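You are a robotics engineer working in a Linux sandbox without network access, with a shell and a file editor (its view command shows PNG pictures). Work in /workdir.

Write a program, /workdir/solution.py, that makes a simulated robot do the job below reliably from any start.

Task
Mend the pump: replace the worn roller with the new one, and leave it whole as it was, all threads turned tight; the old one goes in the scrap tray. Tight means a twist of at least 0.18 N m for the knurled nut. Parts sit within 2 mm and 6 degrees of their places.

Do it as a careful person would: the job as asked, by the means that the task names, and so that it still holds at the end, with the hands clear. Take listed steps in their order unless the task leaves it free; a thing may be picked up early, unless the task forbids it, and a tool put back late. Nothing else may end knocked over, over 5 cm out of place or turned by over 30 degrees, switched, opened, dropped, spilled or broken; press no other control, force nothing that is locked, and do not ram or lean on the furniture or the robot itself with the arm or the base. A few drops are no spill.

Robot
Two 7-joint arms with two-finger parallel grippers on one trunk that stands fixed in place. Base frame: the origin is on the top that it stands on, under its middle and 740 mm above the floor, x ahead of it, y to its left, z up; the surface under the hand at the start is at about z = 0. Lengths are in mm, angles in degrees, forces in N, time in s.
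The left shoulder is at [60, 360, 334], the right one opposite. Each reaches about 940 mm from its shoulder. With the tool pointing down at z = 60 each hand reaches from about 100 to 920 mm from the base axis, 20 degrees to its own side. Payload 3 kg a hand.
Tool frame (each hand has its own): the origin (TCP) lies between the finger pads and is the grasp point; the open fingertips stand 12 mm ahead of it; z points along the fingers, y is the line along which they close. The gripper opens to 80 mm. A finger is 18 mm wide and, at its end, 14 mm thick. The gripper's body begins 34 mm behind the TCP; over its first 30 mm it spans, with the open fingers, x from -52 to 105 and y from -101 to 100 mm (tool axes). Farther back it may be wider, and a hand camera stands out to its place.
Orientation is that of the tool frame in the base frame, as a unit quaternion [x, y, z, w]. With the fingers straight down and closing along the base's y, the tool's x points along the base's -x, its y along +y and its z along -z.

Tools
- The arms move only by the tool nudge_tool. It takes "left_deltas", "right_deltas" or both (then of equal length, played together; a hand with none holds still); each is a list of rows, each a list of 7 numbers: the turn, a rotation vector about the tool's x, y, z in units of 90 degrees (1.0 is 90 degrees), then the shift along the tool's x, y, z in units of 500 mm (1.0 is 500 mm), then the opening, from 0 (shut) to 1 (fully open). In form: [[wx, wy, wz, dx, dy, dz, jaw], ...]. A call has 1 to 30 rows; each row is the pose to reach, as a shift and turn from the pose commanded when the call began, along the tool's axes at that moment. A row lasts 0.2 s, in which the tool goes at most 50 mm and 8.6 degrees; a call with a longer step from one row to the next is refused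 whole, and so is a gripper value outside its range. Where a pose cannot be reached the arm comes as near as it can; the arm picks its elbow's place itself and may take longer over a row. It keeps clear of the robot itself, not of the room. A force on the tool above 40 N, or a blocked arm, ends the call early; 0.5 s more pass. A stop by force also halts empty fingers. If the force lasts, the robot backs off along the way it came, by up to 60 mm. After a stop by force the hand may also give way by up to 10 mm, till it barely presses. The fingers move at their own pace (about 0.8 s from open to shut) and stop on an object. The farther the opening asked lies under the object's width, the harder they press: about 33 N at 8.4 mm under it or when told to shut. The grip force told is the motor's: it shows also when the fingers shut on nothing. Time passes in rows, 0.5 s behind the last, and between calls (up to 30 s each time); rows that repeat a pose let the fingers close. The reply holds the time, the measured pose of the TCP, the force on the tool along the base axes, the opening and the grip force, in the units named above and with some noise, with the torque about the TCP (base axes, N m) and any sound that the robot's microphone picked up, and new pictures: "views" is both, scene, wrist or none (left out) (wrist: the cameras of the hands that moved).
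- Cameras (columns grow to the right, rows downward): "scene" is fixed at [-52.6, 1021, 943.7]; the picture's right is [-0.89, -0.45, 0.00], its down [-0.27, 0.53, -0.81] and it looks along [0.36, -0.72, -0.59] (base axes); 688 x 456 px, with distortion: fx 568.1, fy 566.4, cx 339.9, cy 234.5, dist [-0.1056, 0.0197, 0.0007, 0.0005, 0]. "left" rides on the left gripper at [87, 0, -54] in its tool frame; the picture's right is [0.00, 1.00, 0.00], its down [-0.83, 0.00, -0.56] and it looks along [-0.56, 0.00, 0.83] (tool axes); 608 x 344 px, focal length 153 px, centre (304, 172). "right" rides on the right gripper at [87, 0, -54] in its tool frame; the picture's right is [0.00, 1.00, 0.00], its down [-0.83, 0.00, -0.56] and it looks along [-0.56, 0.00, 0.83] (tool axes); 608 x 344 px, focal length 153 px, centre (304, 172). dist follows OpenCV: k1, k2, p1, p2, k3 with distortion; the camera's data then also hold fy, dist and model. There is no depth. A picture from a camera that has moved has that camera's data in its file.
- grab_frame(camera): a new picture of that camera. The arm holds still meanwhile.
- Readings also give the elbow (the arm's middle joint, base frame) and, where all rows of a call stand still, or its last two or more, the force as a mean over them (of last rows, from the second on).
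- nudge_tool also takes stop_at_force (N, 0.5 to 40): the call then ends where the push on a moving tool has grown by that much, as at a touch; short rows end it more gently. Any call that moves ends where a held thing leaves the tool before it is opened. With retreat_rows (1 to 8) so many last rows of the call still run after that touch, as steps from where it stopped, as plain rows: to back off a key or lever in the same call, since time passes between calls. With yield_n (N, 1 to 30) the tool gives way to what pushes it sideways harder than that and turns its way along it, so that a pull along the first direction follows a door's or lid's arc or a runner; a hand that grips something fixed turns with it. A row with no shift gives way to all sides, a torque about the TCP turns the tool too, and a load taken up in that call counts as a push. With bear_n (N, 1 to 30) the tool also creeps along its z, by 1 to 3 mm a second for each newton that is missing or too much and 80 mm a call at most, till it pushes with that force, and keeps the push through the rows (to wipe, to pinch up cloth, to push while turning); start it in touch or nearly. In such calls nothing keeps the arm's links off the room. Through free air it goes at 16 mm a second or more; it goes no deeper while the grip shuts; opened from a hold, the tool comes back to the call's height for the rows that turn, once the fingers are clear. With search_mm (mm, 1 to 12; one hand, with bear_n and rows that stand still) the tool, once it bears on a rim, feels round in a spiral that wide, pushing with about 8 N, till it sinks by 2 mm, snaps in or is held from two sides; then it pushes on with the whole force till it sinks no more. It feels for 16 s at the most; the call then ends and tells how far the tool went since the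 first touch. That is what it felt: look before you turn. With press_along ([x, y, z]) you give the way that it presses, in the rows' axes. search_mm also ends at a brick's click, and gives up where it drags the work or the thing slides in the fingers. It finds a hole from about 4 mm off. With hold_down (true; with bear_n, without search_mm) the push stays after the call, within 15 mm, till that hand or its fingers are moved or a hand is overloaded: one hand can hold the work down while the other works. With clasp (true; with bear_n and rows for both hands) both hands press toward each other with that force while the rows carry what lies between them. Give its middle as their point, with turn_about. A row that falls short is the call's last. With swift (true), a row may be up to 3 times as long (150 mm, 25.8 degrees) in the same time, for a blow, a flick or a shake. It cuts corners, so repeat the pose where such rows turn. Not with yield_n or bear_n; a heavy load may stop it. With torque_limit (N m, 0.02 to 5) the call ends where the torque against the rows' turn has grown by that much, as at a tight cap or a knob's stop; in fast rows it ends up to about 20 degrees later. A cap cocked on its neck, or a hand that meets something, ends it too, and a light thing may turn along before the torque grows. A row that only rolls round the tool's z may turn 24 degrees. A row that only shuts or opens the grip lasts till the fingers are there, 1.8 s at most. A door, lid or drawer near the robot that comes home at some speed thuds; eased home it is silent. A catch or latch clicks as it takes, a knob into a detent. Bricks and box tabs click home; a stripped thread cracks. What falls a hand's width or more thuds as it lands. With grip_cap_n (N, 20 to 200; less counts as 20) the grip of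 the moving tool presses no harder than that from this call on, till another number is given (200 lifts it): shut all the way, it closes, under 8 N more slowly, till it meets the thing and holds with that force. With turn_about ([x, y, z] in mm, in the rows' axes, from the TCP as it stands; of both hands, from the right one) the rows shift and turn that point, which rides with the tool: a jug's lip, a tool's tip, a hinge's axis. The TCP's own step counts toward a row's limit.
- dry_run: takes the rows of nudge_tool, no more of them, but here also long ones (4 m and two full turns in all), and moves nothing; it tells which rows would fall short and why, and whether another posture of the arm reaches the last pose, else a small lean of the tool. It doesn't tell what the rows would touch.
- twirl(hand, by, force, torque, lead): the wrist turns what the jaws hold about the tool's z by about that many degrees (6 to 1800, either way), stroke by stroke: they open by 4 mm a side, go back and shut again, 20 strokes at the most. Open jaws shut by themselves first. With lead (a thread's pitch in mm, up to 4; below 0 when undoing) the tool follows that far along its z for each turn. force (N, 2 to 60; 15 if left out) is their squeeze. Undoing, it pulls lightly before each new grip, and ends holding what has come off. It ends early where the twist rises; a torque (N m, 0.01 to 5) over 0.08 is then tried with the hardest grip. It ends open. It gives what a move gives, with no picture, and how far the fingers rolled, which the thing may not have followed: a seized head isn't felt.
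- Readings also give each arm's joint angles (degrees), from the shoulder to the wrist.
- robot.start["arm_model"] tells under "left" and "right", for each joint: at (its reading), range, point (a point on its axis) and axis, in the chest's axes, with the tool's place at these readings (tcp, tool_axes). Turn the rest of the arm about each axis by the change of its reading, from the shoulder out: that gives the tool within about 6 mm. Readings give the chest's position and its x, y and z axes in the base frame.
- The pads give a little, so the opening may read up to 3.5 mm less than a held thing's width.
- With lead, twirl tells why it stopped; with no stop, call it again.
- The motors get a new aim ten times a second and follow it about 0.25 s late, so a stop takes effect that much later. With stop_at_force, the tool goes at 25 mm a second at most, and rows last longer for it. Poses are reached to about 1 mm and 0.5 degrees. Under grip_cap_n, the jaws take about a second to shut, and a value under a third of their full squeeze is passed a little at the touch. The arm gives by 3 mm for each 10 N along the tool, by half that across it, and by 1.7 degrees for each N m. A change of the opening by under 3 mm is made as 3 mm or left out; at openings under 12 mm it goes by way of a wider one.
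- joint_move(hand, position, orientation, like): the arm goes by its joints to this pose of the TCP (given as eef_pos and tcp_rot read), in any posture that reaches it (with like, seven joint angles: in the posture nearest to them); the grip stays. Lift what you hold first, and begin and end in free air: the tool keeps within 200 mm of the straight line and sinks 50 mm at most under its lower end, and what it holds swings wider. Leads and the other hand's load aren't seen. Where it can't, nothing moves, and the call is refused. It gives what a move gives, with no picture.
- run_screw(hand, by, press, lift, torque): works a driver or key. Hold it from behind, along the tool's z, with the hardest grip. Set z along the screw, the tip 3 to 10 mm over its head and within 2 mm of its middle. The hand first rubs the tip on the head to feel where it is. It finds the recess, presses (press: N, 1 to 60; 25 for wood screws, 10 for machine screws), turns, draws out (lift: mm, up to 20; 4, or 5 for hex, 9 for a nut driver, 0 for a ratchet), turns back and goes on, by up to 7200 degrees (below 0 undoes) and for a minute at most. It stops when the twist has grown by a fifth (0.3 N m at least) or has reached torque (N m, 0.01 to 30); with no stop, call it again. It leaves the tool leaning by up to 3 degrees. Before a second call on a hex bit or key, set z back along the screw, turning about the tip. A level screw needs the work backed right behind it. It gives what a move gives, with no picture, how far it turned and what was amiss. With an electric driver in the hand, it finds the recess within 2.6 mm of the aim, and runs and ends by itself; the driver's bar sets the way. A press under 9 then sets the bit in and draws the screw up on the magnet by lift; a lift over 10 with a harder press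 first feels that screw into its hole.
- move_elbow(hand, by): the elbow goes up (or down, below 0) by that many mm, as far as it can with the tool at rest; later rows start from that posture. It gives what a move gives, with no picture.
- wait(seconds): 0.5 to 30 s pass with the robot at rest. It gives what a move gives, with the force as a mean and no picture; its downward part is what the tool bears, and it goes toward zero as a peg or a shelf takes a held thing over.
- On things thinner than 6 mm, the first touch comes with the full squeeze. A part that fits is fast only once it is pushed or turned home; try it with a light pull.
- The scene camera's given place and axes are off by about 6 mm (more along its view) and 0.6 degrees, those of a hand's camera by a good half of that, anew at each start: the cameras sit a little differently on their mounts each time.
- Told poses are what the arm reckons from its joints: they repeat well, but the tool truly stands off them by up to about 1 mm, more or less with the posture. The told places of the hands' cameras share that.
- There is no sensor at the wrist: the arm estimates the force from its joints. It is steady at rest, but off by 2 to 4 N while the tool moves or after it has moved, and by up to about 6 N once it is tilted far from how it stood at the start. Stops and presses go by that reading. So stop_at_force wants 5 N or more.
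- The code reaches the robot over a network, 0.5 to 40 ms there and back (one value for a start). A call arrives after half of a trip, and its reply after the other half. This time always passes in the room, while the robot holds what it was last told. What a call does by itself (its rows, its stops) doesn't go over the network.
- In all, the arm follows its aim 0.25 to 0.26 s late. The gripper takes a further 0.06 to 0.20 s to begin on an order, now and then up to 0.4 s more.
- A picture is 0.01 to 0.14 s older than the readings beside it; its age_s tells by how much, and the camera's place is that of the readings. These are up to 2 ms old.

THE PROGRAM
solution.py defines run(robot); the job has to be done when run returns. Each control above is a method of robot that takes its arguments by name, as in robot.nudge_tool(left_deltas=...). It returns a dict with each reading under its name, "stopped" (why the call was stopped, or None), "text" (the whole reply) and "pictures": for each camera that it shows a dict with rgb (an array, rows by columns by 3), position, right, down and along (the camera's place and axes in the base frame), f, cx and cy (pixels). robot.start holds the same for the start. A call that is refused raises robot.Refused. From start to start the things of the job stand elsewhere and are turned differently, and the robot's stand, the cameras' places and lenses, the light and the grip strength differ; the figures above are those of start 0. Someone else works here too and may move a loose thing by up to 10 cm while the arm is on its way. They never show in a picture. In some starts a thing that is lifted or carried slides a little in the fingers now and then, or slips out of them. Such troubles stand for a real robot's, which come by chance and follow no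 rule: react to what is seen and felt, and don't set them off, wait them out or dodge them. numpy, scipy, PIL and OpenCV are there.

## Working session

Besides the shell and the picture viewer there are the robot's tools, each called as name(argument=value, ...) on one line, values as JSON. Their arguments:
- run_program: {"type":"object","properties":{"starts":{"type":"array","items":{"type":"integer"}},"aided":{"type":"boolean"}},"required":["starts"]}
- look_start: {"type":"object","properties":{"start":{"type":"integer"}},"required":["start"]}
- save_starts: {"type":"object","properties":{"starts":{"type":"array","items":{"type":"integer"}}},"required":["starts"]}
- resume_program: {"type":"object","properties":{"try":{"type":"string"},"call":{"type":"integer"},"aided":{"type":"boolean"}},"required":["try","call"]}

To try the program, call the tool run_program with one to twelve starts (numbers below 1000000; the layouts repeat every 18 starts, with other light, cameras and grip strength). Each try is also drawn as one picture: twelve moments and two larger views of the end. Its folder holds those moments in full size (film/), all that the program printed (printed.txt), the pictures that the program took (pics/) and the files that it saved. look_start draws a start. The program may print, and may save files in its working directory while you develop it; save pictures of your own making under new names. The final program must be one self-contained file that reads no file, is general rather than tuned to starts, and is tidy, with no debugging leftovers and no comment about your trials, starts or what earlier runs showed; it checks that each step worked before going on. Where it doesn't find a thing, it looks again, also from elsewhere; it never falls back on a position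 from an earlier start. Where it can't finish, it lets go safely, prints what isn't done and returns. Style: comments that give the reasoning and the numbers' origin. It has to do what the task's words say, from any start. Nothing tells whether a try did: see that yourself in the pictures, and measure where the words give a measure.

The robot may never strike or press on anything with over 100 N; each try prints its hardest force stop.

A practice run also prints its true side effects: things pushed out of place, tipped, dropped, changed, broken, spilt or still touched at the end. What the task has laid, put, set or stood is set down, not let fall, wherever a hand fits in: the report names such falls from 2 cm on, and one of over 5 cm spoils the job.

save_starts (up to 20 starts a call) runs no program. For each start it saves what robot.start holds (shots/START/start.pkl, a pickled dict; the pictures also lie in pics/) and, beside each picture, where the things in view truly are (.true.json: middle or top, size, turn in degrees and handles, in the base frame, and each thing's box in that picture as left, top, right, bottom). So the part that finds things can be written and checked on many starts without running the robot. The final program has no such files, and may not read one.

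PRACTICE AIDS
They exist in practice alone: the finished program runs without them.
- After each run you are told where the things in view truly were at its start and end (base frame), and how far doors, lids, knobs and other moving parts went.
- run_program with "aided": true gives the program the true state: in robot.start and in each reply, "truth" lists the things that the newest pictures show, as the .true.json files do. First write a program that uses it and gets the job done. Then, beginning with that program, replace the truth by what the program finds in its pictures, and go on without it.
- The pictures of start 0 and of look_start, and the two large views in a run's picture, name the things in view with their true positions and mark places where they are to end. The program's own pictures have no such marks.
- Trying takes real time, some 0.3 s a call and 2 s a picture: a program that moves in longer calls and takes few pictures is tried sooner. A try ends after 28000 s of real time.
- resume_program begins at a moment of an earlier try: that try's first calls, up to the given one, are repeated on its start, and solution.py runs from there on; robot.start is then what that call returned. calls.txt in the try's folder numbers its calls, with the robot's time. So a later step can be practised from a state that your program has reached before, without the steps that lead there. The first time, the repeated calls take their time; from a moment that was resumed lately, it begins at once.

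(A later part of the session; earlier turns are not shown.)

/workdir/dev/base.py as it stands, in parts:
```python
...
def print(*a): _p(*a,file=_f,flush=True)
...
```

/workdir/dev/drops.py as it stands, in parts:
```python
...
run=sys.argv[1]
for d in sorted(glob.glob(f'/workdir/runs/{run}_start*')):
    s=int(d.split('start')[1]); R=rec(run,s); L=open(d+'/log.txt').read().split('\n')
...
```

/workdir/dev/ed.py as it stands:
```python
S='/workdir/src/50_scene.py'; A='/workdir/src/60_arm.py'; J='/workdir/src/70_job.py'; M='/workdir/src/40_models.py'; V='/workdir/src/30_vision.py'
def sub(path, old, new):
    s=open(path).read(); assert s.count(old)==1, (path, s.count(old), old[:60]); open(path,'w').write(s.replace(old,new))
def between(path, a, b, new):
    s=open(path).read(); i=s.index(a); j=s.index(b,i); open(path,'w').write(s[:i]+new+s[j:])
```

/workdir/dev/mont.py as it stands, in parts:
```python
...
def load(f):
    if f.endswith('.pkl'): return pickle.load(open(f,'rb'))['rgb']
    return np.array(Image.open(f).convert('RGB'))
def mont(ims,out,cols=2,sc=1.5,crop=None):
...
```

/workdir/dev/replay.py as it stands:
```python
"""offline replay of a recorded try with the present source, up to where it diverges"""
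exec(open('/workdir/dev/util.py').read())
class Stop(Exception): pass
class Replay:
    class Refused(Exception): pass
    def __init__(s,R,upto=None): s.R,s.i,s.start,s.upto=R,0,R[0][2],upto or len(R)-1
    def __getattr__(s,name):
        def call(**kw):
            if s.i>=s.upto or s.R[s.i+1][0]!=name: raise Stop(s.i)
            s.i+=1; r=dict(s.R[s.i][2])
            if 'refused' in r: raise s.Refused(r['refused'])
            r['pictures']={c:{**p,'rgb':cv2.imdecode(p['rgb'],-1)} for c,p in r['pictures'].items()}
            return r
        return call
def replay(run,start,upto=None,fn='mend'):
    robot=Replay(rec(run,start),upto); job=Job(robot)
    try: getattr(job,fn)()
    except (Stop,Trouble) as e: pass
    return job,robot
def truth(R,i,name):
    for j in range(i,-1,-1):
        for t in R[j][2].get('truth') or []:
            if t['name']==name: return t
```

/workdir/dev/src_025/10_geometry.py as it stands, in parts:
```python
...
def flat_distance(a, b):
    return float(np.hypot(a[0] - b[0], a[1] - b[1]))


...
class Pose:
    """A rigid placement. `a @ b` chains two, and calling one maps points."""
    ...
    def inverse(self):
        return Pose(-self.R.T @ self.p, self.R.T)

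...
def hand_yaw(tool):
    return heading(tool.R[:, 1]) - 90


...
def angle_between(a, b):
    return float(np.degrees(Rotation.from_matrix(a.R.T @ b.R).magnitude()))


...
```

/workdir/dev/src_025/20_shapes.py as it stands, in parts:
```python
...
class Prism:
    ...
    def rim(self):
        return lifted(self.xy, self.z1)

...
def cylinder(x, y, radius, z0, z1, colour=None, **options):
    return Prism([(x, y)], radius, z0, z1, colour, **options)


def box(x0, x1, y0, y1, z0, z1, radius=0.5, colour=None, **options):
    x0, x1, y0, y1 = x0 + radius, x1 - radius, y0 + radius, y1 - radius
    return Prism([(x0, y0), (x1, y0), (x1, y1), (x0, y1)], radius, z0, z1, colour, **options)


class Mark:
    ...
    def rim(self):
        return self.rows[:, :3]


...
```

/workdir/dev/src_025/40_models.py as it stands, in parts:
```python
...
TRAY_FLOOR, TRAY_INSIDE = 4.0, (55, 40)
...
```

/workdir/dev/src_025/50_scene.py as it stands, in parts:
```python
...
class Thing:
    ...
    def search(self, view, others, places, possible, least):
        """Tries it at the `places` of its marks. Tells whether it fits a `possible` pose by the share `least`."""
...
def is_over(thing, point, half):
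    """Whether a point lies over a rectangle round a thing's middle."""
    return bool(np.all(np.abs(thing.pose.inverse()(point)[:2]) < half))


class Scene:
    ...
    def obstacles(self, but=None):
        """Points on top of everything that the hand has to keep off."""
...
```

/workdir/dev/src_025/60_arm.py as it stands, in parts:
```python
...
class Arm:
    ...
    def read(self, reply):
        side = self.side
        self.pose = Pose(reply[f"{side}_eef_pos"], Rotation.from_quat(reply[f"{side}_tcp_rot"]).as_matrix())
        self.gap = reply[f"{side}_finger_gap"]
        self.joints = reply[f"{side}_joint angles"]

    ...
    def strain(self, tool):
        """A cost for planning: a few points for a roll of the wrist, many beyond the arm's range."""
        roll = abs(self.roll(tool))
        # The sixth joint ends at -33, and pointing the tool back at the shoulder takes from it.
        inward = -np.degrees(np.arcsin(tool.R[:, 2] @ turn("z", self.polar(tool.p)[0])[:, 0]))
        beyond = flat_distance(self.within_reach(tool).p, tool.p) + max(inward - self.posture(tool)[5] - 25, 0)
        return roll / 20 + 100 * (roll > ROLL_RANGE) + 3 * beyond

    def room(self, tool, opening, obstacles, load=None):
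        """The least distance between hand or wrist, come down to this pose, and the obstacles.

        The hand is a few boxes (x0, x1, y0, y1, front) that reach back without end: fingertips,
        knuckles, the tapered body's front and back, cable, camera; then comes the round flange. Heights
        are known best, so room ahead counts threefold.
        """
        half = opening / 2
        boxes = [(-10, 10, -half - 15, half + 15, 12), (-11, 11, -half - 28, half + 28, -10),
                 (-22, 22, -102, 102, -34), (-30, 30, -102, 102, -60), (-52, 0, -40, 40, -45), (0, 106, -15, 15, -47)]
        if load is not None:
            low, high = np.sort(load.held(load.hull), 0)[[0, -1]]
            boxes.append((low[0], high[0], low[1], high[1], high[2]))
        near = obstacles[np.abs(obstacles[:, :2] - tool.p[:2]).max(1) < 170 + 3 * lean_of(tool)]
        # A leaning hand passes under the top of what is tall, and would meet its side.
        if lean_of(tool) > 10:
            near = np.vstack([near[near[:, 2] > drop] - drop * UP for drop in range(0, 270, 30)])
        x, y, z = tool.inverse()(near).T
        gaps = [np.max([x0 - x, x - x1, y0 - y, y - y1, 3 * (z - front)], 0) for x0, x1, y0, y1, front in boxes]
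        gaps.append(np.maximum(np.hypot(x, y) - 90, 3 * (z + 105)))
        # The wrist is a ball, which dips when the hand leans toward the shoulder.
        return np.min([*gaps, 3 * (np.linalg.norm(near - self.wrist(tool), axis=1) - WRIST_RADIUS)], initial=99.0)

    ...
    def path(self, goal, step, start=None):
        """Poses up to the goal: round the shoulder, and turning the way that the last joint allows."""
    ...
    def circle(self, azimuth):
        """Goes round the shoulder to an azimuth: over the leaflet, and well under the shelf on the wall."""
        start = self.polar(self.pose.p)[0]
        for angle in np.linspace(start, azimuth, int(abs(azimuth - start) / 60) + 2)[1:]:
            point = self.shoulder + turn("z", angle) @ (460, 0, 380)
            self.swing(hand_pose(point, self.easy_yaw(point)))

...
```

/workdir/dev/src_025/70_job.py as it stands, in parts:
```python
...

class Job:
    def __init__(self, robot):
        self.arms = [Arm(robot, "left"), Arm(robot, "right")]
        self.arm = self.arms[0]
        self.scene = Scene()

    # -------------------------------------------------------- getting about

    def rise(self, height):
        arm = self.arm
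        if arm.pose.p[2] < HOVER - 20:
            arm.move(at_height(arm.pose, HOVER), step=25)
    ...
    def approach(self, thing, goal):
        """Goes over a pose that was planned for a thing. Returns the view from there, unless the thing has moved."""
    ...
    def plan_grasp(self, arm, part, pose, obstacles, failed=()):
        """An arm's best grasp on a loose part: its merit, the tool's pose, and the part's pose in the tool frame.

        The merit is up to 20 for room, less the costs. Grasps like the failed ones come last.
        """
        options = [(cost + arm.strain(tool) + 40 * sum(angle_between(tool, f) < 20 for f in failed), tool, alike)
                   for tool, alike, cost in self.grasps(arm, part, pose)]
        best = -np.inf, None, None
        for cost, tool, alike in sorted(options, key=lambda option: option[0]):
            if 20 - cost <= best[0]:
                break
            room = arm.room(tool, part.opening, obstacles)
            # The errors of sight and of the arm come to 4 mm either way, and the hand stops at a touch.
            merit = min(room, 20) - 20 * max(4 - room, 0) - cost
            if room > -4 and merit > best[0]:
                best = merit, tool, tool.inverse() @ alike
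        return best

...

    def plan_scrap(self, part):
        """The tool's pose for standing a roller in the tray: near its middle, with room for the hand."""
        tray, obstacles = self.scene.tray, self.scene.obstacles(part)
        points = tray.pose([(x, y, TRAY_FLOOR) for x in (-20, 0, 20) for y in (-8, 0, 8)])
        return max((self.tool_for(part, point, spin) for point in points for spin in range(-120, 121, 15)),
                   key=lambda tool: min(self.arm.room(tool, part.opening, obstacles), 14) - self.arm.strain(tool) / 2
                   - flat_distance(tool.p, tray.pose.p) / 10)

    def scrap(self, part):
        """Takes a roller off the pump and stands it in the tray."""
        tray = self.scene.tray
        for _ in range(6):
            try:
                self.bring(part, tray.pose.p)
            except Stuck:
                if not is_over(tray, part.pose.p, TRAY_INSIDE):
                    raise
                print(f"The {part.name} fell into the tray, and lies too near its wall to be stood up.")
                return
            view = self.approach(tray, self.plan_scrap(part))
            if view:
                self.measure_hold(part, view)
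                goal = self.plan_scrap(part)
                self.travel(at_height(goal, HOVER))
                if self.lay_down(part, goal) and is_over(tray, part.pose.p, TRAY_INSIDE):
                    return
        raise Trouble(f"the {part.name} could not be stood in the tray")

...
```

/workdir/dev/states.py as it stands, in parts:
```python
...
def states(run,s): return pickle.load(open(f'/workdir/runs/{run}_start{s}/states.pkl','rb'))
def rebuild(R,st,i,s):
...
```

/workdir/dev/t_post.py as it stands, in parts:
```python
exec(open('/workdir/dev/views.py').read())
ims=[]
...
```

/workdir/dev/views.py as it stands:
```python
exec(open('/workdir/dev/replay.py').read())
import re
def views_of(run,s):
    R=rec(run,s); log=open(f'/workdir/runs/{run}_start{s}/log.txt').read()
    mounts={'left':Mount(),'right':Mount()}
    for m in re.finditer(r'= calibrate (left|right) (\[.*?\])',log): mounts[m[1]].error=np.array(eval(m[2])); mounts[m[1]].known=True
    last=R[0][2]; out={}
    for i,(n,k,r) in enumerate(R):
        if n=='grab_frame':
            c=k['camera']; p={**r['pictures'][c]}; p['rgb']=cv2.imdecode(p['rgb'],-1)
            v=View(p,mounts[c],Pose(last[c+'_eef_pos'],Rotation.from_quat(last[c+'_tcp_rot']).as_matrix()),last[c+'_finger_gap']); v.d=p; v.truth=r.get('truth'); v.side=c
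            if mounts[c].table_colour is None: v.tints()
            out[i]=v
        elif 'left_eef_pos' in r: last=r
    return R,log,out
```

```bash
cd /workdir; dev/ev 025 110 | grep -v "sear=4"; n=$(grep "passed its limit" runs/025_start159/log.txt | awk '{print $1}'); dev/lg 025 159 $((n-4)) $((n+3)) 170; cat dev/t_last.py | head -20; tail -42 runs/025_start156/log.txt | sed -E 's/ +/ /g' | cut -c1-230 | head -32
```

```text
== 144 4a 3p -0.41 0.23 -0.19 5.92 -0.26 5.52 -0.38 
== 145 5a 1p 0.04 -1.00 0.22 0.10 5.98 -0.04 5.43 -0.25 
221 358.1 !! Lost the bridge slipped out of the fingers
== 146 5a 3p -0.08 -0.07 -0.14 6.24 0.23 5.59 -0.20 
== 147 4a 3p -0.06 0.35 0.16 6.38 0.15 5.80 -0.16 
== 148 4a 1p -0.38 0.03 0.12 5.89 -0.04 5.99 0.05 
 41 63.8 REFUSED joint_move [307.5811324631856, 379.0554333016475, 215.0] it found no way there; nothing moved
362 570.2 REFUSED joint_move [307.7172572666833, 380.13364551134805, 215.0] it found no way there; nothing mov
377 585.6 REFUSED joint_move [307.61561061463857, 379.0438823401349, 215.0] it found no way there; nothing mov
== 149 4a 0p -0.42 -0.17 0.18 5.76 -0.18 5.95 -0.09 
== 154 7a 1p -0.44 0.13 0.17 5.55 -0.20 5.09 -0.49 
204 333.8 !! Lost the knurled nut 2 slipped out of the fingers
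== 156 4a 0p 0.02 0.47 0.18 5.77 -0.13 6.03 -0.01 
== 159 4a 1p -1.42 0.32 0.09 6.24 0.09 5.05 -0.67 
352 549.1 . nudge r 15 stop=8.0 [276.5 174.3 133.5] y-236.5 t0.3 F [-0.7 0.4 -2.4] Tz 0.18 g 27.4/43 q [ 2 122
== 160 7a 0p -1.24 -0.08 0.12 6.45 0.02 6.22 0.15 
112 173.5 !! Lost the knurled nut 1 slipped out of the fingers
== 161 5a 2p 0.14 0.14 -0.14 0.06 6.26 -0.11 6.32 0.10 
217 351.3 !! Lost the bridge slipped out of the fingers
== 178 4a 0p -0.45 0.03 0.26 6.13 -0.17 6.36 0.11 
265 430.4 = lay_down False
271 439.0 = lay_down False
348 543.1 . r 3 [276.2 173.3 159.2] y-236.6 t0.1 F [0.9 0.7 -0.9] Tz 0.04 g 27.4/42 q [2 122 -1 -55] 
349 544.0 . r 2 [276.4 173.8 159.9] y-236.1 t0.8 F [0.2 -0.1 -0.9] Tz -0.05 g 27.4/44 q [2 121 -1 -55] 
350 544.9 . r 2 [276.4 173.6 159.4] y-236.1 t0.5 F [0.1 0.2 -0.4] Tz 0.04 g 27.4/43 q [2 121 -1 -56] 
351 545.8 . r 2 [274.6 173.8 159. ] y-236.1 t0.7 F [0.2 0.3 -1. ] Tz 0.03 g 27.4/43 q [2 122 -2 -55] 
352 549.1 . r 15 stop=8.0 [276.5 174.3 133.5] y-236.5 t0.3 F [-0.7 0.4 -2.4] Tz 0.18 g 27.4/43 q [2 122 -2 -54] stopped in row 15: the force on the tool passed its limit 
352 549.1 release bridge
353 550.2 . r 2 [276.5 174.3 133.5] y-236.4 t0.3 F [-0.5 0.4 -1.7] Tz 0.17 g 45.4/0 q [2 122 -2 -54] 
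354 551.5 . r 4 [276.2 174.1 168.7] y-236.4 t0.3 F [-0.1 -0.1 -0.7] Tz 0.00 g 45.4/0 q [2 121 -2 -54] 
354 551.5 lift_of bridge
354 551.5 approach pump [276.2 174.1 168.7 y-56.4 t179.7]
355 552.5 . r 2 [276.1 174.4 180.1] y-236.4 t0.3 F [0.8 0. 0.5] Tz 0.12 g 45.4/0 q [3 121 -1 -54] 
exec(open('/workdir/dev/util.py').read())
import re
ims=[]
for spec in sys.argv[2:]:
    s,what=spec.split(':'); R=rec(sys.argv[1],s); log=open(f'/workdir/runs/{sys.argv[1]}_start{s}/log.txt').read()
    pat={'tray':r'follow worn roller view(\d+)','pump':r'follow pump view(\d+)','roller':r'install roller plate'}[what]
    n=int(re.findall(pat,log)[-1]) if what!='roller' else int(re.findall(r'follow pump view(\d+)',log[:log.index(pat)])[-1])
    im=np.ascontiguousarray(rgb_of(R[n][2])[40:300,140:470]); im=cv2.resize(im,None,fx=1.6,fy=1.6,interpolation=cv2.INTER_CUBIC); cv2.putText(im,f'{spec} {n}',(5,25),0,.8,(255,0,0),2); ims.append(im)
mont(ims,'/tmp/m.png',3,1)
555 875.3 . nudge l 2 [278.3 -34. 133.9] y-186.1 t0.2 F [ 0.7 -0.1 0.6] Tz 0.03 g 36.3/0 q [ 36 147 -8 -119] 
556 877.6 . nudge l 9 [278.4 -33.8 133.9] y-25.8 t0.3 F [ 1.8 -2. -2.4] Tz 0.06 g 36.3/0 q [ 23 147 -5 39] 
557 878.9 . nudge l 2 [278.3 -34. 133.9] y-26.0 t0.2 F [ 1.5 -3.5 -1.7] Tz 0.05 g 25.2/34 q [ 23 147 -5 39] 
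558 883.2 . nudge l 9 torq=0.25 [278.1 -33.8 133.7] y-186.0 t0.1 F [ 2.9 -1.9 0.2] Tz 0.00 g 25.2/34 q [ 31 147 -7 -120] 
559 885.3 . nudge l 2 [278. -33.7 134. ] y-186.0 t0.1 F [ 1.1 -0.6 -0.7] Tz -0.07 g 36.3/0 q [ 31 147 -6 -120] 
560 887.6 . nudge l 9 [278.5 -33.5 133.9] y-25.4 t0.1 F [2.2 0. 0.2] Tz 0.02 g 36.3/0 q [ 20 147 -4 38] 
561 888.9 . nudge l 2 [278.2 -33.8 133.9] y-26.1 t0.1 F [ 1.6 -1. 0.4] Tz 0.02 g 24.8/34 q [ 20 147 -4 38] 
562 892.8 . nudge l 9 torq=0.25 [277.8 -33.8 133.7] y-186.1 t0.2 F [-4.3 -3.4 0.2] Tz 0.16 g 24.8/34 q [ 33 147 -7 -120] 
563 894.4 . nudge l 2 [277.8 -33.8 133.7] y-186.3 t0.2 F [-0.2 -2. -0.2] Tz 0.14 g 35.5/0 q [ 33 147 -7 -120] 
564 896.7 . nudge l 9 [278.4 -33.8 134.4] y-25.2 t0.2 F [ 2.6 -0.8 -0.4] Tz 0.11 g 35.5/0 q [ 21 147 -4 39] 
565 897.6 . nudge l 2 [278.9 -33.9 132.9] y-26.2 t0.1 F [ 0.8 -1.4 0.4] Tz 0.11 g 35.5/0 q [ 21 147 -5 38] 
566 899.0 . nudge l 2 [278.7 -34.3 132.9] y-26.3 t0.2 F [-0.2 -3.3 0. ] Tz 0.06 g 25.2/34 q [ 21 147 -5 38] 
567 900.3 . nudge l 9 torq=0.25 [278.4 -34.7 132.8] y-78.7 t0.0 F [ 1.5 -1.9 -0.4] Tz -0.22 g 24.8/34 q [ 26 147 -5 -14] stopped in row 4 (left hand): the torque grew by the amount asked; the commanded pose is now the measured one
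568 901.5 . nudge l 2 [278.4 -34.7 132.7] y-78.2 t0.0 F [ 1.3 -1.2 -0.1] Tz -0.13 g 35.5/0 q [ 26 147 -5 -13] 
569 902.6 . nudge l 3 [278.3 -34.5 132.6] y-25.7 t0.1 F [ 4.7 -1. -1. ] Tz 0.07 g 35.5/0 q [ 22 147 -5 39] 
570 903.5 . nudge l 2 [279.1 -33.9 133.5] y-26.1 t0.1 F [ 4. -0.3 1.6] Tz 0.13 g 35.5/0 q [ 22 147 -4 38] 
571 904.9 . nudge l 2 [279. -34.2 133.4] y-26.1 t0.1 F [ 2.6 -1.2 1.6] Tz 0.09 g 25.2/34 q [ 22 147 -4 38] 
572 906.5 . nudge l 9 torq=0.25 [278.2 -33.8 133.5] y-62.9 t0.0 F [0.9 3.1 3.1] Tz 0.22 g 24.8/34 q [ 25 147 -5 2] stopped in row 4 (left hand): the torque grew by the amount asked; the commanded pose is now the measured one
573 907.6 . nudge l 2 [278.4 -34.9 133.4] y-62.9 t0.0 F [ 2.6 -0.3 0.4] Tz 0.20 g 35.5/0 q [ 25 147 -5 2] 
574 908.7 . nudge l 3 [278.4 -34.7 133.2] y-25.8 t0.0 F [2. 0. 0.3] Tz 0.10 g 35.5/0 q [ 22 147 -4 38] 
575 909.8 . nudge l 2 [278.7 -34.2 133.1] y-26.0 t0.0 F [2.5 3.4 1.1] Tz 0.19 g 24.8/34 q [ 22 147 -5 38] 
576 910.7 . nudge l 9 torq=0.25 [278.7 -34.3 133.1] y-32.3 t0.1 F [ 3.3 -3.6 -0.9] Tz -0.12 g 24.8/34 q [ 23 147 -5 32] stopped in row 2 (left hand): the torque grew by the amount asked; the commanded pose is now the measured one
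577 911.8 . nudge l 2 [278.7 -34.3 133. ] y-32.3 t0.1 F [ 1.9 -1.6 -0.7] Tz 0.02 g 35.5/0 q [ 23 147 -5 32] 
578 912.5 . nudge l 1 [278.7 -34.3 132.9] y-25.9 t0.1 F [ 2. 0.1 -1.9] Tz 0.24 g 35.5/0 q [ 22 147 -5 38] 
579 913.8 . nudge l 2 [278.7 -34.2 132.9] y-26.0 t0.0 F [ 2. 0.3 -1.9] Tz 0.11 g 24.8/34 q [ 22 147 -4 38] 
580 915.5 . nudge l 5 [277.8 -34.5 133. ] y-105.7 t0.1 F [-0.8 -2.2 -1.1] Tz 0.45 g 25.2/34 q [ 29 147 -6 -40] 
580 915.5 release knurled nut 2
581 916.6 . nudge l 2 [278.9 -34.1 132.9] y-105.8 t0.1 F [ 1.3 -0.2 -1.1] Tz 0.06 g 42.2/0 q [ 29 147 -6 -40] 
582 917.9 . nudge l 4 [278.2 -34. 168.7] y-105.8 t0.1 F [ 1.4 1.1 -1. ] Tz -0.11 g 42.2/0 q [ 30 147 0 -45] 
582 917.9 lift_of knurled nut 2
582 917.9 approach pump [278.2 -34.0 168.7 y74.2 t179.9]
583 918.8 . nudge l 2 [278.6 -34. 179.8] y-105.8 t0.1 F [ 2.7 1.4 -0.5] Tz -0.07 g 42.2/0 q [ 30 146 2 -46] 
```

```bash
cd /workdir && export OMP_NUM_THREADS=1; cat > dev/endpics.py <<'E'
"""the last hand-camera view of each try of a run, cropped round the pump"""
exec(open('/workdir/dev/views.py').read())
run=sys.argv[1]; ims=[]
for d in sorted(glob.glob(f'runs/{run}_start*')):
    f=[f for f in sorted(glob.glob(d+'/pics/*.png'),key=lambda f:int(os.path.basename(f).split('_')[0])) if 'scene' not in f][-1]
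    im=cv2.resize(cv2.imread(f)[20:300,84:524,::-1],None,fx=1.1,fy=1.1); im=np.ascontiguousarray(im)
    cv2.putText(im,d.split('start')[1],(5,22),0,.8,(255,255,0),2); ims.append(im)
mont(ims,'/tmp/m.png',4,1)
E
python3 dev/endpics.py 025
```

```text
(no output)
```

View /tmp/m.png

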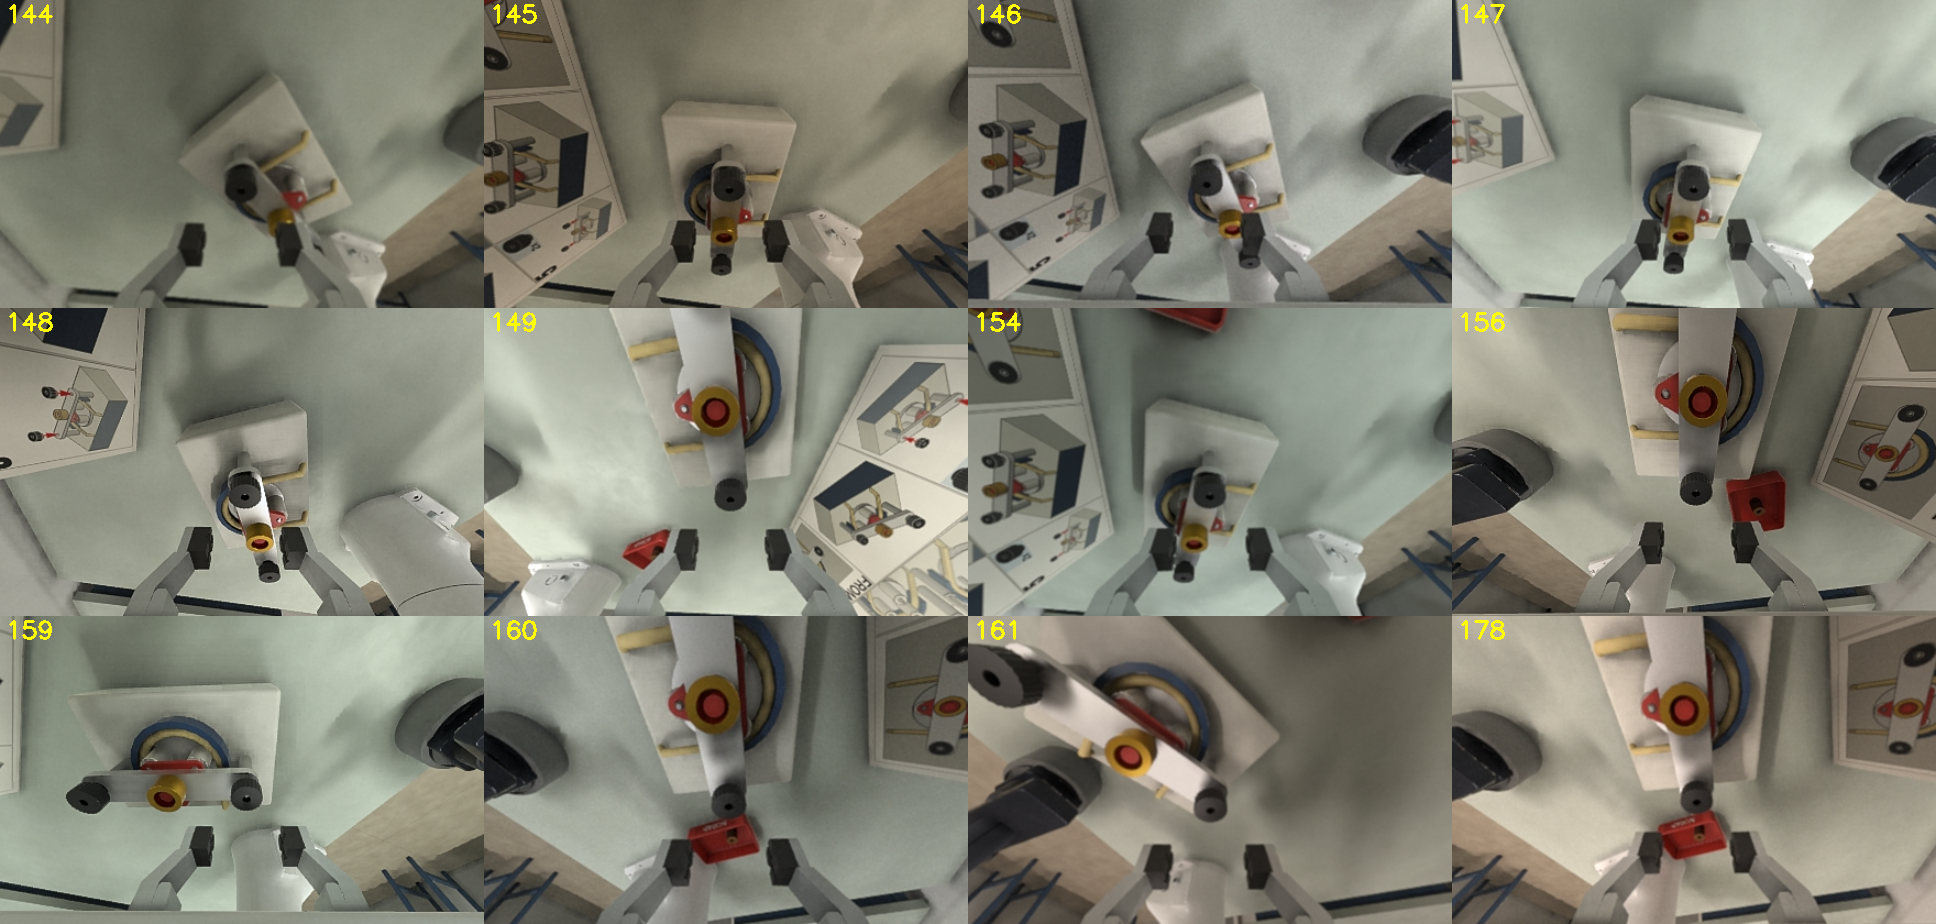

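```bash
cd /workdir && export OMP_NUM_THREADS=1; cat > dev/turns.py <<'E'
import sys,glob,re
import numpy as np
for run in sys.argv[1:]:
  for d in sorted(glob.glob(f'runs/{run}_start*')):
    L=open(d+'/log.txt').read().split('\n'); out=[]; cur=None; yaw=None; un=[]
    for l in L:
        if re.search(r' unscrew knurled',l): un.append(0); mode='u'
        if re.search(r' tighten knurled',l): cur=[]; out.append(cur)
        if ' release ' in l: cur=None
        m=re.search(r'\. nudge (.) (\d+) (\S*) *\[.*?\] y(\S+) .* Tz (\S+) g (\S+)/(\d+)',l)
        if m:
            y=float(m[4]); dy=0 if yaw is None else (y-yaw+180)%360-180; yaw=y
            if cur is not None and (m[3].startswith('torq') or (dy<-60 and int(m[7])>10)): cur.append((-dy,'stopped' in l,float(m[5])))
    s=''
    for c in out:
        s+=f" | to1st {sum(e[0] for e in c[:-3]):.0f} then {c[-3][0]:.0f},{c[-2][0]:.0f} Tz {c[-1][2]:.2f} early {sum(e[1] for e in c[:-4])}"
    print(d[5:],s)
E
python3 dev/turns.py 024 025; dev/lg 025 178 258 280 190 | grep -v "follow pump"
```

```text
024_start132  | to1st 2179 then 10,16 Tz 0.18 early 0 | to1st 2193 then 2,2 Tz 0.26 early 0
024_start133  | to1st 2175 then 7,12 Tz 0.39 early 0 | to1st 2177 then 18,2 Tz 0.23 early 2
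024_start134  | to1st 2167 then 13,18 Tz -0.17 early 0 | to1st 2169 then 13,18 Tz 0.16 early 1
024_start135  | to1st 2168 then 2,10 Tz 0.32 early 0 | to1st 2189 then 4,10 Tz 0.13 early 0
024_start136  | to1st 2187 then 1,2 Tz 0.31 early 2 | to1st 2182 then 20,4 Tz 0.23 early 0
024_start137  | to1st 2169 then 25,0 Tz 0.30 early 3 | to1st 2166 then 35,6 Tz 0.51 early 4
024_start138  | to1st 2174 then 6,4 Tz 0.32 early 1 | to1st 2170 then 2,9 Tz 0.08 early 1
024_start139  | to1st 2174 then 8,8 Tz 0.36 early 0 | to1st 2169 then 6,9 Tz 0.52 early 0
024_start140  | to1st 2161 then 11,12 Tz 0.10 early 0 | to1st 2204 then 4,18 Tz 0.43 early 2
024_start141  | to1st 2179 then 3,4 Tz 0.23 early 4 | to1st 2151 then 33,3 Tz 0.44 early 3
024_start142 
024_start143  | to1st 2178 then 4,3 Tz 0.09 early 2 | to1st 2166 then 19,4 Tz -0.03 early 1
025_start144  | to1st 2166 then 11,16 Tz 0.27 early 2 | to1st 2183 then 16,20 Tz 0.30 early 2
025_start145  | to1st 2192 then 2,18 Tz 0.20 early 1 | to1st 2170 then 10,8 Tz -0.12 early 1
025_start146  | to1st 2172 then 5,7 Tz 0.48 early 1 | to1st 2172 then 12,3 Tz 0.27 early 0
025_start147  | to1st 2173 then 7,25 Tz 0.14 early 2 | to1st 2191 then 0,4 Tz 0.30 early 1
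025_start148  | to1st 2171 then 2,3 Tz 0.05 early 3 | to1st 2186 then 3,4 Tz 0.78 early 3
025_start149  | to1st 2169 then 24,26 Tz 0.28 early 0 | to1st 2174 then 2,2 Tz 0.55 early 0
025_start154  | to1st 2173 then 3,4 Tz 0.55 early 0 | to1st 2178 then 18,34 Tz 0.56 early 0
025_start156  | to1st 2180 then 19,2 Tz 0.16 early 3 | to1st 2343 then 37,6 Tz 0.45 early 2
025_start159  | to1st 2162 then 11,35 Tz 0.40 early 4 | to1st 2183 then 15,22 Tz 0.26 early 0
025_start160  | to1st 2174 then 17,10 Tz 0.30 early 0 | to1st 2172 then 7,9 Tz -0.11 early 0
025_start161  | to1st 2172 then 14,3 Tz 0.17 early 1 | to1st 2169 then 12,3 Tz 0.51 early 1
025_start178  | to1st 2173 then 7,20 Tz 0.16 early 0 | to1st 2182 then 10,16 Tz 0.12 early 0
258 417.0 = follow scrap tray view258 ([189.2 -270.4 0.0 y1.3 t0.0] 0.93)
258 417.0 = measure_hold view258 worn roller grip-point [-1.3 0.1 1.2] axis [2. -0.2 -57.3] yaw -89.9 0.64
259 418.4 . l 3 [269.9 -224.4 215.1] y-121.0 t0.3 F [-0.1 -1.2 0.9] Tz 0.04 g 20.2/44 q [3 110 -2 -50] 
260 421.9 . joint l 0 [268.6 -221.9 215.6] y-1.8 t1.8 F [0.2 0.6 0.3] Tz 0.03 g 20.2/44 q [70 0 110 2 67] 
261 423.2 . l 4 [208. -262.7 179.4] y-1.3 t2.0 F [-0.2 0. 0.6] Tz 0.12 g 20.2/43 q [2 106 1 74] 
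261 423.2 lay_down worn roller [207.8 -262.1 30.3 y178.5 t178.0]
262 424.1 . l 2 [207.4 -261.6 179.5] y-1.3 t2.3 F [0.6 -0.3 1.1] Tz 0.03 g 20.2/43 q [2 106 1 74] 
263 428.1 . l 14 stop=8.0 [208. -262.4 98.1] y-1.6 t2.1 F [-1. -0.5 1.7] Tz 0.14 g 20.2/43 q [3 106 1 74] left SHORT (row 9: the arm would meet the robot's body; short by 7.0 mm and 0.0 degr
264 429.0 . l 30 stop=6 [208. -262.3 98. ] y-1.6 t2.1 F [-1. -0.5 1.6] Tz 0.14 g 20.2/43 q [3 106 1 74] left SHORT (row 2: the arm would meet the robot's body; short by 4.0 mm and 0.0 degree
265 430.4 . l 4 [207.8 -262.4 128.1] y-1.6 t2.1 F [0.2 0.1 -0.1] Tz 0.01 g 20.2/43 q [3 106 1 74] 
265 430.4 = lay_down False
265 430.4 bring worn roller [189.2 -270.4 0. ]
265 430.4 approach scrap tray [207.8 -262.1 30.3 y178.5 t178.0]
266 431.6 . l 3 [207.3 -261.5 179.7] y-1.6 t2.1 F [-0.6 0.6 0. ] Tz 0.03 g 20.2/43 q [3 106 1 74] 
267 431.6 = follow scrap tray view267 ([188.1 -271.5 0.0 y1.2 t0.0] 1.00)
267 431.6 = measure_hold view267 worn roller grip-point [-1.6 0.3 1.3] axis [2. -0.2 -57.3] yaw -89.9 0.69
267 431.6 lay_down worn roller [206.4 -263.4 30.4 y178.4 t178.0]
268 432.8 . l 2 [207.2 -263.5 180. ] y-1.6 t2.1 F [-1. -0.1 0.6] Tz -0.04 g 20.2/44 q [3 106 1 74] 
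269 436.7 . l 14 stop=8.0 [206.3 -263.8 100.5] y-1.6 t2.1 F [0.1 -0.4 0.4] Tz 0.09 g 20.2/43 q [3 106 0 74] left SHORT (row 9: the arm would meet the robot's body; short by 10.0 mm and 0.0 d
270 437.7 . l 30 stop=6 [206.4 -263.7 99.3] y-1.6 t2.1 F [-0.4 -0.6 0.3] Tz 0.14 g 20.2/43 q [3 106 0 74] left SHORT (row 2: the arm would meet the robot's body; short by 3.0 mm and 0.0 degr
271 439.0 . l 4 [206.4 -263.7 128.9] y-1.6 t2.1 F [-1. -0.2 0. ] Tz 0.01 g 20.2/43 q [4 106 0 74] 
271 439.0 = lay_down False
271 439.0 bring worn roller [188.1 -271.5 0. ]
271 439.0 approach scrap tray [206.4 -263.4 30.4 y178.4 t178.0]
272 440.2 . l 3 [206.2 -263.5 180.9] y-1.6 t2.1 F [1.2 -0.3 0. ] Tz 0.04 g 20.2/43 q [4 106 0 74] 
273 440.2 = follow scrap tray view273 ([187.9 -271.6 0.0 y1.2 t0.0] 1.00)
273 440.2 = measure_hold view273 worn roller grip-point [-1.6 0.4 1.4] axis [1.7 -0.2 -57.3] yaw -89.9 0.71
274 441.9 . l 3 [269.1 -221.5 214.7] y-1.6 t2.1 F [-0.3 -0.3 0.4] Tz 0.15 g 20.2/44 q [3 110 1 67] 
275 445.4 . joint l 0 [268.6 -221.7 215. ] y-121.4 t1.7 F [-0.2 1.4 0.6] Tz -0.02 g 20.2/43 q [72 -2 110 -1 -50] 
276 446.7 . l 4 [207.3 -261.3 179.8] y-121.8 t1.7 F [-0.6 -0.4 1.1] Tz 0.09 g 20.2/43 q [1 106 -2 -44] 
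276 446.7 lay_down worn roller [208.1 -261.5 30.4 y58.3 t178.3]
277 447.7 . l 2 [208.8 -261.5 179.8] y-121.8 t1.7 F [-0.5 -1. 0.8] Tz 0.12 g 20.2/43 q [1 106 -2 -44] 
278 453.8 . l 14 stop=8.0 [207.5 -261.2 40.5] y-121.8 t1.3 F [-0.4 0.2 1.3] Tz 0.11 g 20.2/43 q [0 105 -2 -43] 
279 456.2 . l 13 stop=6 [207.8 -262.2 28.7] y-121.3 t1.8 F [1.2 1.2 0.5] Tz 0.07 g 20.2/43 q [0 104 -2 -43] stopped in row 9: TOUCH
279 456.2 release worn roller
280 457.3 . l 2 [207.6 -261.8 28.7] y-121.3 t1.8 F [1.3 0.2 1.3] Tz 0.14 g 35.1/0 q [0 104 -2 -43] 
```

```bash
cd /workdir && export OMP_NUM_THREADS=1; grep -n -A3 "boxes = " dev/src_022/60_arm.py; grep -n -B1 -A22 "def obstacles" dev/src_022/50_scene.py | tail -14; grep -h "would meet" runs/02*/log.txt | wc -l; grep "would meet" runs/02*/log.txt | sed -E 's/ +/ /g; s/F \[.*q / /' | cut -c1-200 | head -30
```

```text
105:        boxes = [(-10, 10, -half - 15, half + 15, 12), (-11, 11, -half - 28, half + 28, -10),
106-                 (-30, 30, -102, 102, -34), (-52, 0, -40, 40, -45), (0, 106, -20, 20, -38), (-90, 90, -90, 90, -105)]
107-        if load is not None:
108-            low, high = np.sort(load.held(load.hull), 0)[[0, -1]]
257-                points += [thing.pose(solid.rim()) for solid in thing.solids]
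258-        # What was never seen as table is taken for the leaflet. That leans away from the robot, rising by
259-        # at most 2 mm for each mm up to 265. Its sides are sheer, and up to 20 degrees off the x axis.
260-        taken = cv2.morphologyEx((~self.free).astype(np.uint8), cv2.MORPH_OPEN, np.ones((3, 3)))
261-        depth = np.zeros(taken.shape)
262-        for row in range(1, len(taken)):
263-            depth[row] = (depth[row - 1] + CELL) * taken[row]
264-        height = np.minimum(2 * cv2.dilate(depth, np.ones((3, 11))), 270)
265-        near = cv2.dilate(taken, np.ones((3, 5))) > 0
266-        points.append(np.c_[FLOOR[near][:, :2], height[near]])
267-        # The camera post and the arms' pedestals.
268-        for x, y, radius in ((0, 0, 50), (60, 360, 105), (60, -360, 105)):
269-            points += [lifted(ring([(x, y)], radius, 10)[0], z) for z in (60, 200)]
270-        return np.vstack(points)
4
runs/025_start178/log.txt:263 428.1 . nudge l 14 stop=8.0 [ 208. -262.4 98.1] y-1.6 t2.1  [ 3 106 1 74] left hand out of reach, approached as far as the arm can: row 9 (row 9: the arm would meet the r
runs/025_start178/log.txt:264 429.0 . nudge l 30 stop=6 [ 208. -262.3 98. ] y-1.6 t2.1  [ 3 106 1 74] left hand out of reach, approached as far as the arm can: row 2 (row 2: the arm would meet the rob
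runs/025_start178/log.txt:269 436.7 . nudge l 14 stop=8.0 [ 206.3 -263.8 100.5] y-1.6 t2.1  [ 3 106 0 74] left hand out of reach, approached as far as the arm can: row 9 (row 9: the arm would meet the
runs/025_start178/log.txt:270 437.7 . nudge l 30 stop=6 [ 206.4 -263.7 99.3] y-1.6 t2.1  [ 3 106 0 74] left hand out of reach, approached as far as the arm can: row 2 (row 2: the arm would meet the ro
```

```bash
cd /workdir && export OMP_NUM_THREADS=1; cat > /tmp/t.py <<'E'
exec(open('/workdir/dev/states.py').read())
C=[]
for s in range(18):
    st=pickle.load(open(f'shots/{s}/start.pkl','rb')); j=st['pictures']['scene']
    for side in ('left','right'):
        T=Pose(st[side+'_eef_pos'],Rotation.from_quat(st[side+'_tcp_rot']).as_matrix())
        def pr(X,j=j):
            A=np.array([j['right'],j['down'],j['along']]); P=np.array(j['position'])
            L=(np.array(X,float).reshape(-1,3)-P)@A.T
            K=np.array([[j['f'],0,j['cx']],[0,j.get('fy',j['f']),j['cy']],[0,0,1]])
            return cv2.projectPoints(L,np.zeros(3),np.zeros(3),K,np.array(j.get('dist',[0]*5),float))[0][:,0]
        e=T.inverse()(j['position'])-(0,0,-130); c=pr(T((0,0,-130)))[0]
        if 30<c[0]<660 and 30<c[1]<430: C.append((np.linalg.norm(e),e,s,side,T,pr,j))
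C.sort(key=lambda c:c[0]); ims=[]
for d,e,s,side,T,pr,j in C[:8]:
    print(s,side,round(d),e.round())
    im=cv2.copyMakeBorder(np.ascontiguousarray(j['rgb']),200,200,200,200,cv2.BORDER_CONSTANT); x,y=(pr(T((0,0,-110)))[0]+200).astype(int)
    im=cv2.resize(im[y-110:y+110,x-110:x+110],None,fx=2,fy=2,interpolation=cv2.INTER_CUBIC)
    for b,col in ((box(-50,50,-90,90,-130,-130,30),(255,0,0)),(cylinder(0,90,3,0,-130),(0,255,0))):
        for p in (pr(T(b.rim()[::2]))+200-(x-110,y-110)+.5)*2-.5: cv2.circle(im,(int(p[0]*16),int(p[1]*16)),10,col,-1,cv2.LINE_AA,4)
    ims.append(im)
mont(ims,'/tmp/m.png',4,1)
E
python3 /tmp/t.py
```

```text
5 left 562 [ 453.  259. -208.]
14 left 593 [ 451.  220. -316.]
4 left 609 [ 397.  418. -198.]
1 left 618 [534. 300. -88.]
12 left 646 [310. 566.  34.]
3 left 721 [ 482. -283. -455.]
10 right 743 [ 606. -381. -197.]
15 right 775 [ 629. -264. -369.]
```

View /tmp/m.png

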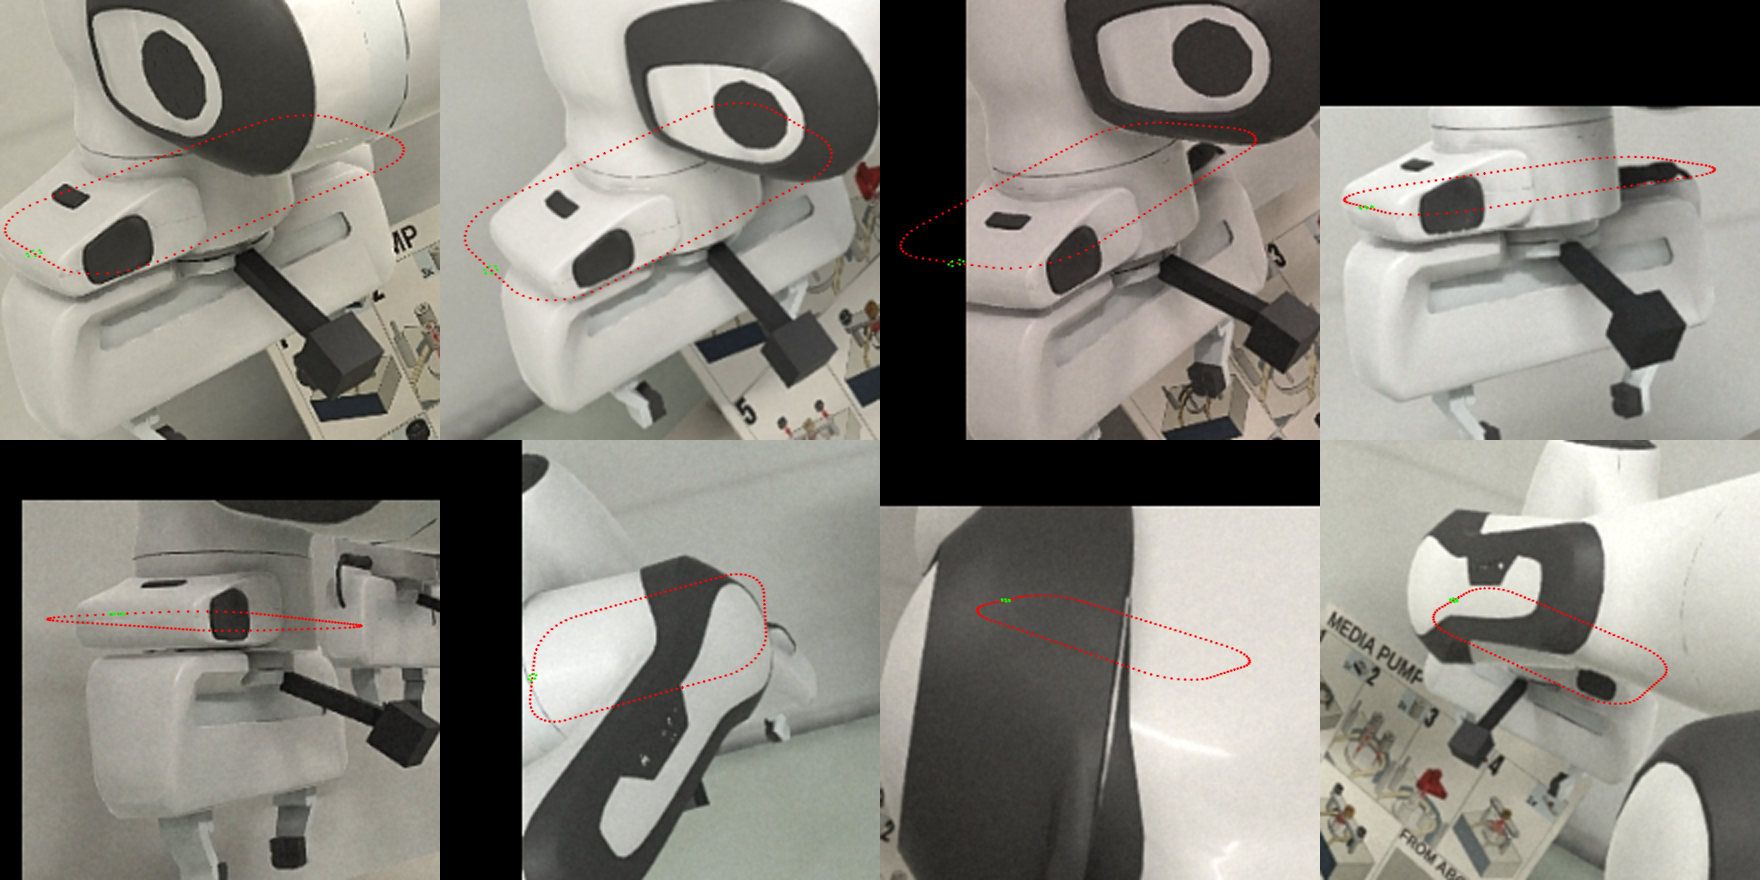

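```bash
cd /workdir && export OMP_NUM_THREADS=1; python3 - <<'E'
exec(open('dev/ed.py').read())
between(A,'''        The hand is a few boxes''',"        if load is not None:",'''        The hand is a few boxes (x0, x1, y0, y1, front) that reach back without end: fingertips,
        knuckles, the tapered body's front and back, cable, camera, flange. Heights are known best,
        so room ahead counts threefold.
        """
        half = opening / 2
        boxes = [(-10, 10, -half - 15, half + 15, 12), (-11, 11, -half - 28, half + 28, -10),
                 (-22, 22, -102, 102, -34), (-30, 30, -102, 102, -60),
                 (-52, 0, -40, 40, -45), (0, 106, -15, 15, -47), (-55, 55, -92, 92, -105)]
''')
sub(A,"        gaps.append(np.maximum(np.hypot(x, y) - 90, 3 * (z + 105)))\n","")
sub(J,'''

class Job:
''','''

def repeat_cost(tool, failed):
    """A cost for planning, which puts poses turned like those that have failed last."""
    return 40 * sum(angle_between(tool, pose) < 20 for pose in failed)


class Job:
''')
sub(J,"The merit is up to 20 for room, less the costs. Grasps like the failed ones come last.","The merit is up to 20 for room, less the costs.")
sub(J,"40 * sum(angle_between(tool, f) < 20 for f in failed), tool, alike)","repeat_cost(tool, failed), tool, alike)")
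sub(J,"def plan_scrap(self, part):","def plan_scrap(self, part, failed):")
sub(J,"- flat_distance(tool.p, tray.pose.p) / 10)","- flat_distance(tool.p, tray.pose.p) / 10 - repeat_cost(tool, failed))")
sub(J,'''        tray = self.scene.tray
        for _ in range(6):''','''        tray, failed = self.scene.tray, []
        for _ in range(6):''')
sub(J,"self.approach(tray, self.plan_scrap(part))","self.approach(tray, self.plan_scrap(part, failed))")
sub(J,"goal = self.plan_scrap(part)","goal = self.plan_scrap(part, failed)")
sub(J,'''is_over(tray, part.pose.p, TRAY_INSIDE):
                    return
''','''is_over(tray, part.pose.p, TRAY_INSIDE):
                    return
                failed.append(goal)
''')
E
python3 dev/mkstates.py 025 >/dev/null; cat > /tmp/t.py <<'E'
exec(open('/workdir/dev/states.py').read())
for run,s in [('024',s) for s in range(132,144)]+[('025',s) for s in (144,145,146,147,148,149,178,160)]:
    R=rec(run,s); st=states(run,s); log=open(f'runs/{run}_start{s}/log.txt').read().split('\n')
    n=[int(l.split()[0]) for l in log if 'lay_down worn roller' in l][-1]
    i=max(i for i in st if i!='end' and i<=n); job,_=rebuild(R,st,i,s); sc=job.scene; p=sc.worn
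    t=job.plan_scrap(p,[]); print(s,s%18,job.arm.side,t.p.round(),round(hand_yaw(t)),round(job.arm.room(t,p.opening,sc.obstacles(p))),round(job.arm.strain(t)),[l.split('[')[1] for l in log if 'lay_down worn roller' in l][-1])
E
python3 /tmp/t.py
```

```text
132 6 right [ 323. -133.   29.] 86 23 0 324.9 -135.4 30.0 y-94.7 t179.1]
133 7 right [380. -40.  29.] 30 15 3 377.8 -41.8 30.0 y-150.0 t177.7]
134 8 left [ 350. -239.   29.] -154 15 2 350.2 -239.0 29.7 y25.8 t178.2]
135 9 left [395.   5.  29.] -92 16 0 393.4 3.3 29.7 y88.0 t180.0]
136 10 right [400. -41.  29.] 28 14 3 399.2 -41.2 29.7 y-151.8 t178.5]
137 11 right [ 399. -190.   30.] 27 14 2 398.0 -190.1 30.1 y-168.3 t178.4]
138 12 left [ 347. -187.   28.] -197 19 4 347.1 -188.9 29.3 y162.7 t178.1]
139 13 left [ 229. -158.   29.] -117 15 0 229.2 -156.6 30.1 y63.0 t179.2]
140 14 right [269.  97.  29.] -265 19 1 268.7 94.0 29.6 y-84.7 t178.5]
141 15 right [ 283. -125.   30.] -268 19 0 283.0 -124.3 30.5 y-88.3 t178.4]
142 16 left [ 211. -261.   29.] -121 4 208 209.3 -261.0 29.9 y58.5 t179.3]
143 17 right [407.  90.  29.] 52 19 2 401.7 88.1 30.2 y-127.3 t178.4]
144 0 left [ 246. -200.   29.] -132 4 14 246.4 -202.5 29.7 y48.3 t179.6]
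145 1 right [368. -30.  29.] -268 21 0 366.2 -34.8 29.4 y-88.2 t178.0]
146 2 left [ 208. -159.   30.] -134 19 1 207.7 -157.1 30.4 y45.9 t179.7]
147 3 right [ 355. -183.   29.] 31 16 2 352.5 -183.9 29.7 y-149.0 t177.9]
148 4 right [151. -33.  29.] -196 19 2 149.5 -32.2 29.7 y-15.2 t178.9]
149 5 left [ 262. -198.   29.] -70 19 2 259.3 -195.1 29.2 y109.7 t179.2]
178 16 left [ 209. -262.   30.] -137 2 216 208.1 -261.5 30.4 y58.3 t178.3]
160 16 left [ 210. -265.   29.] -136 2 217 209.6 -262.0 30.2 y58.5 t179.2]
```

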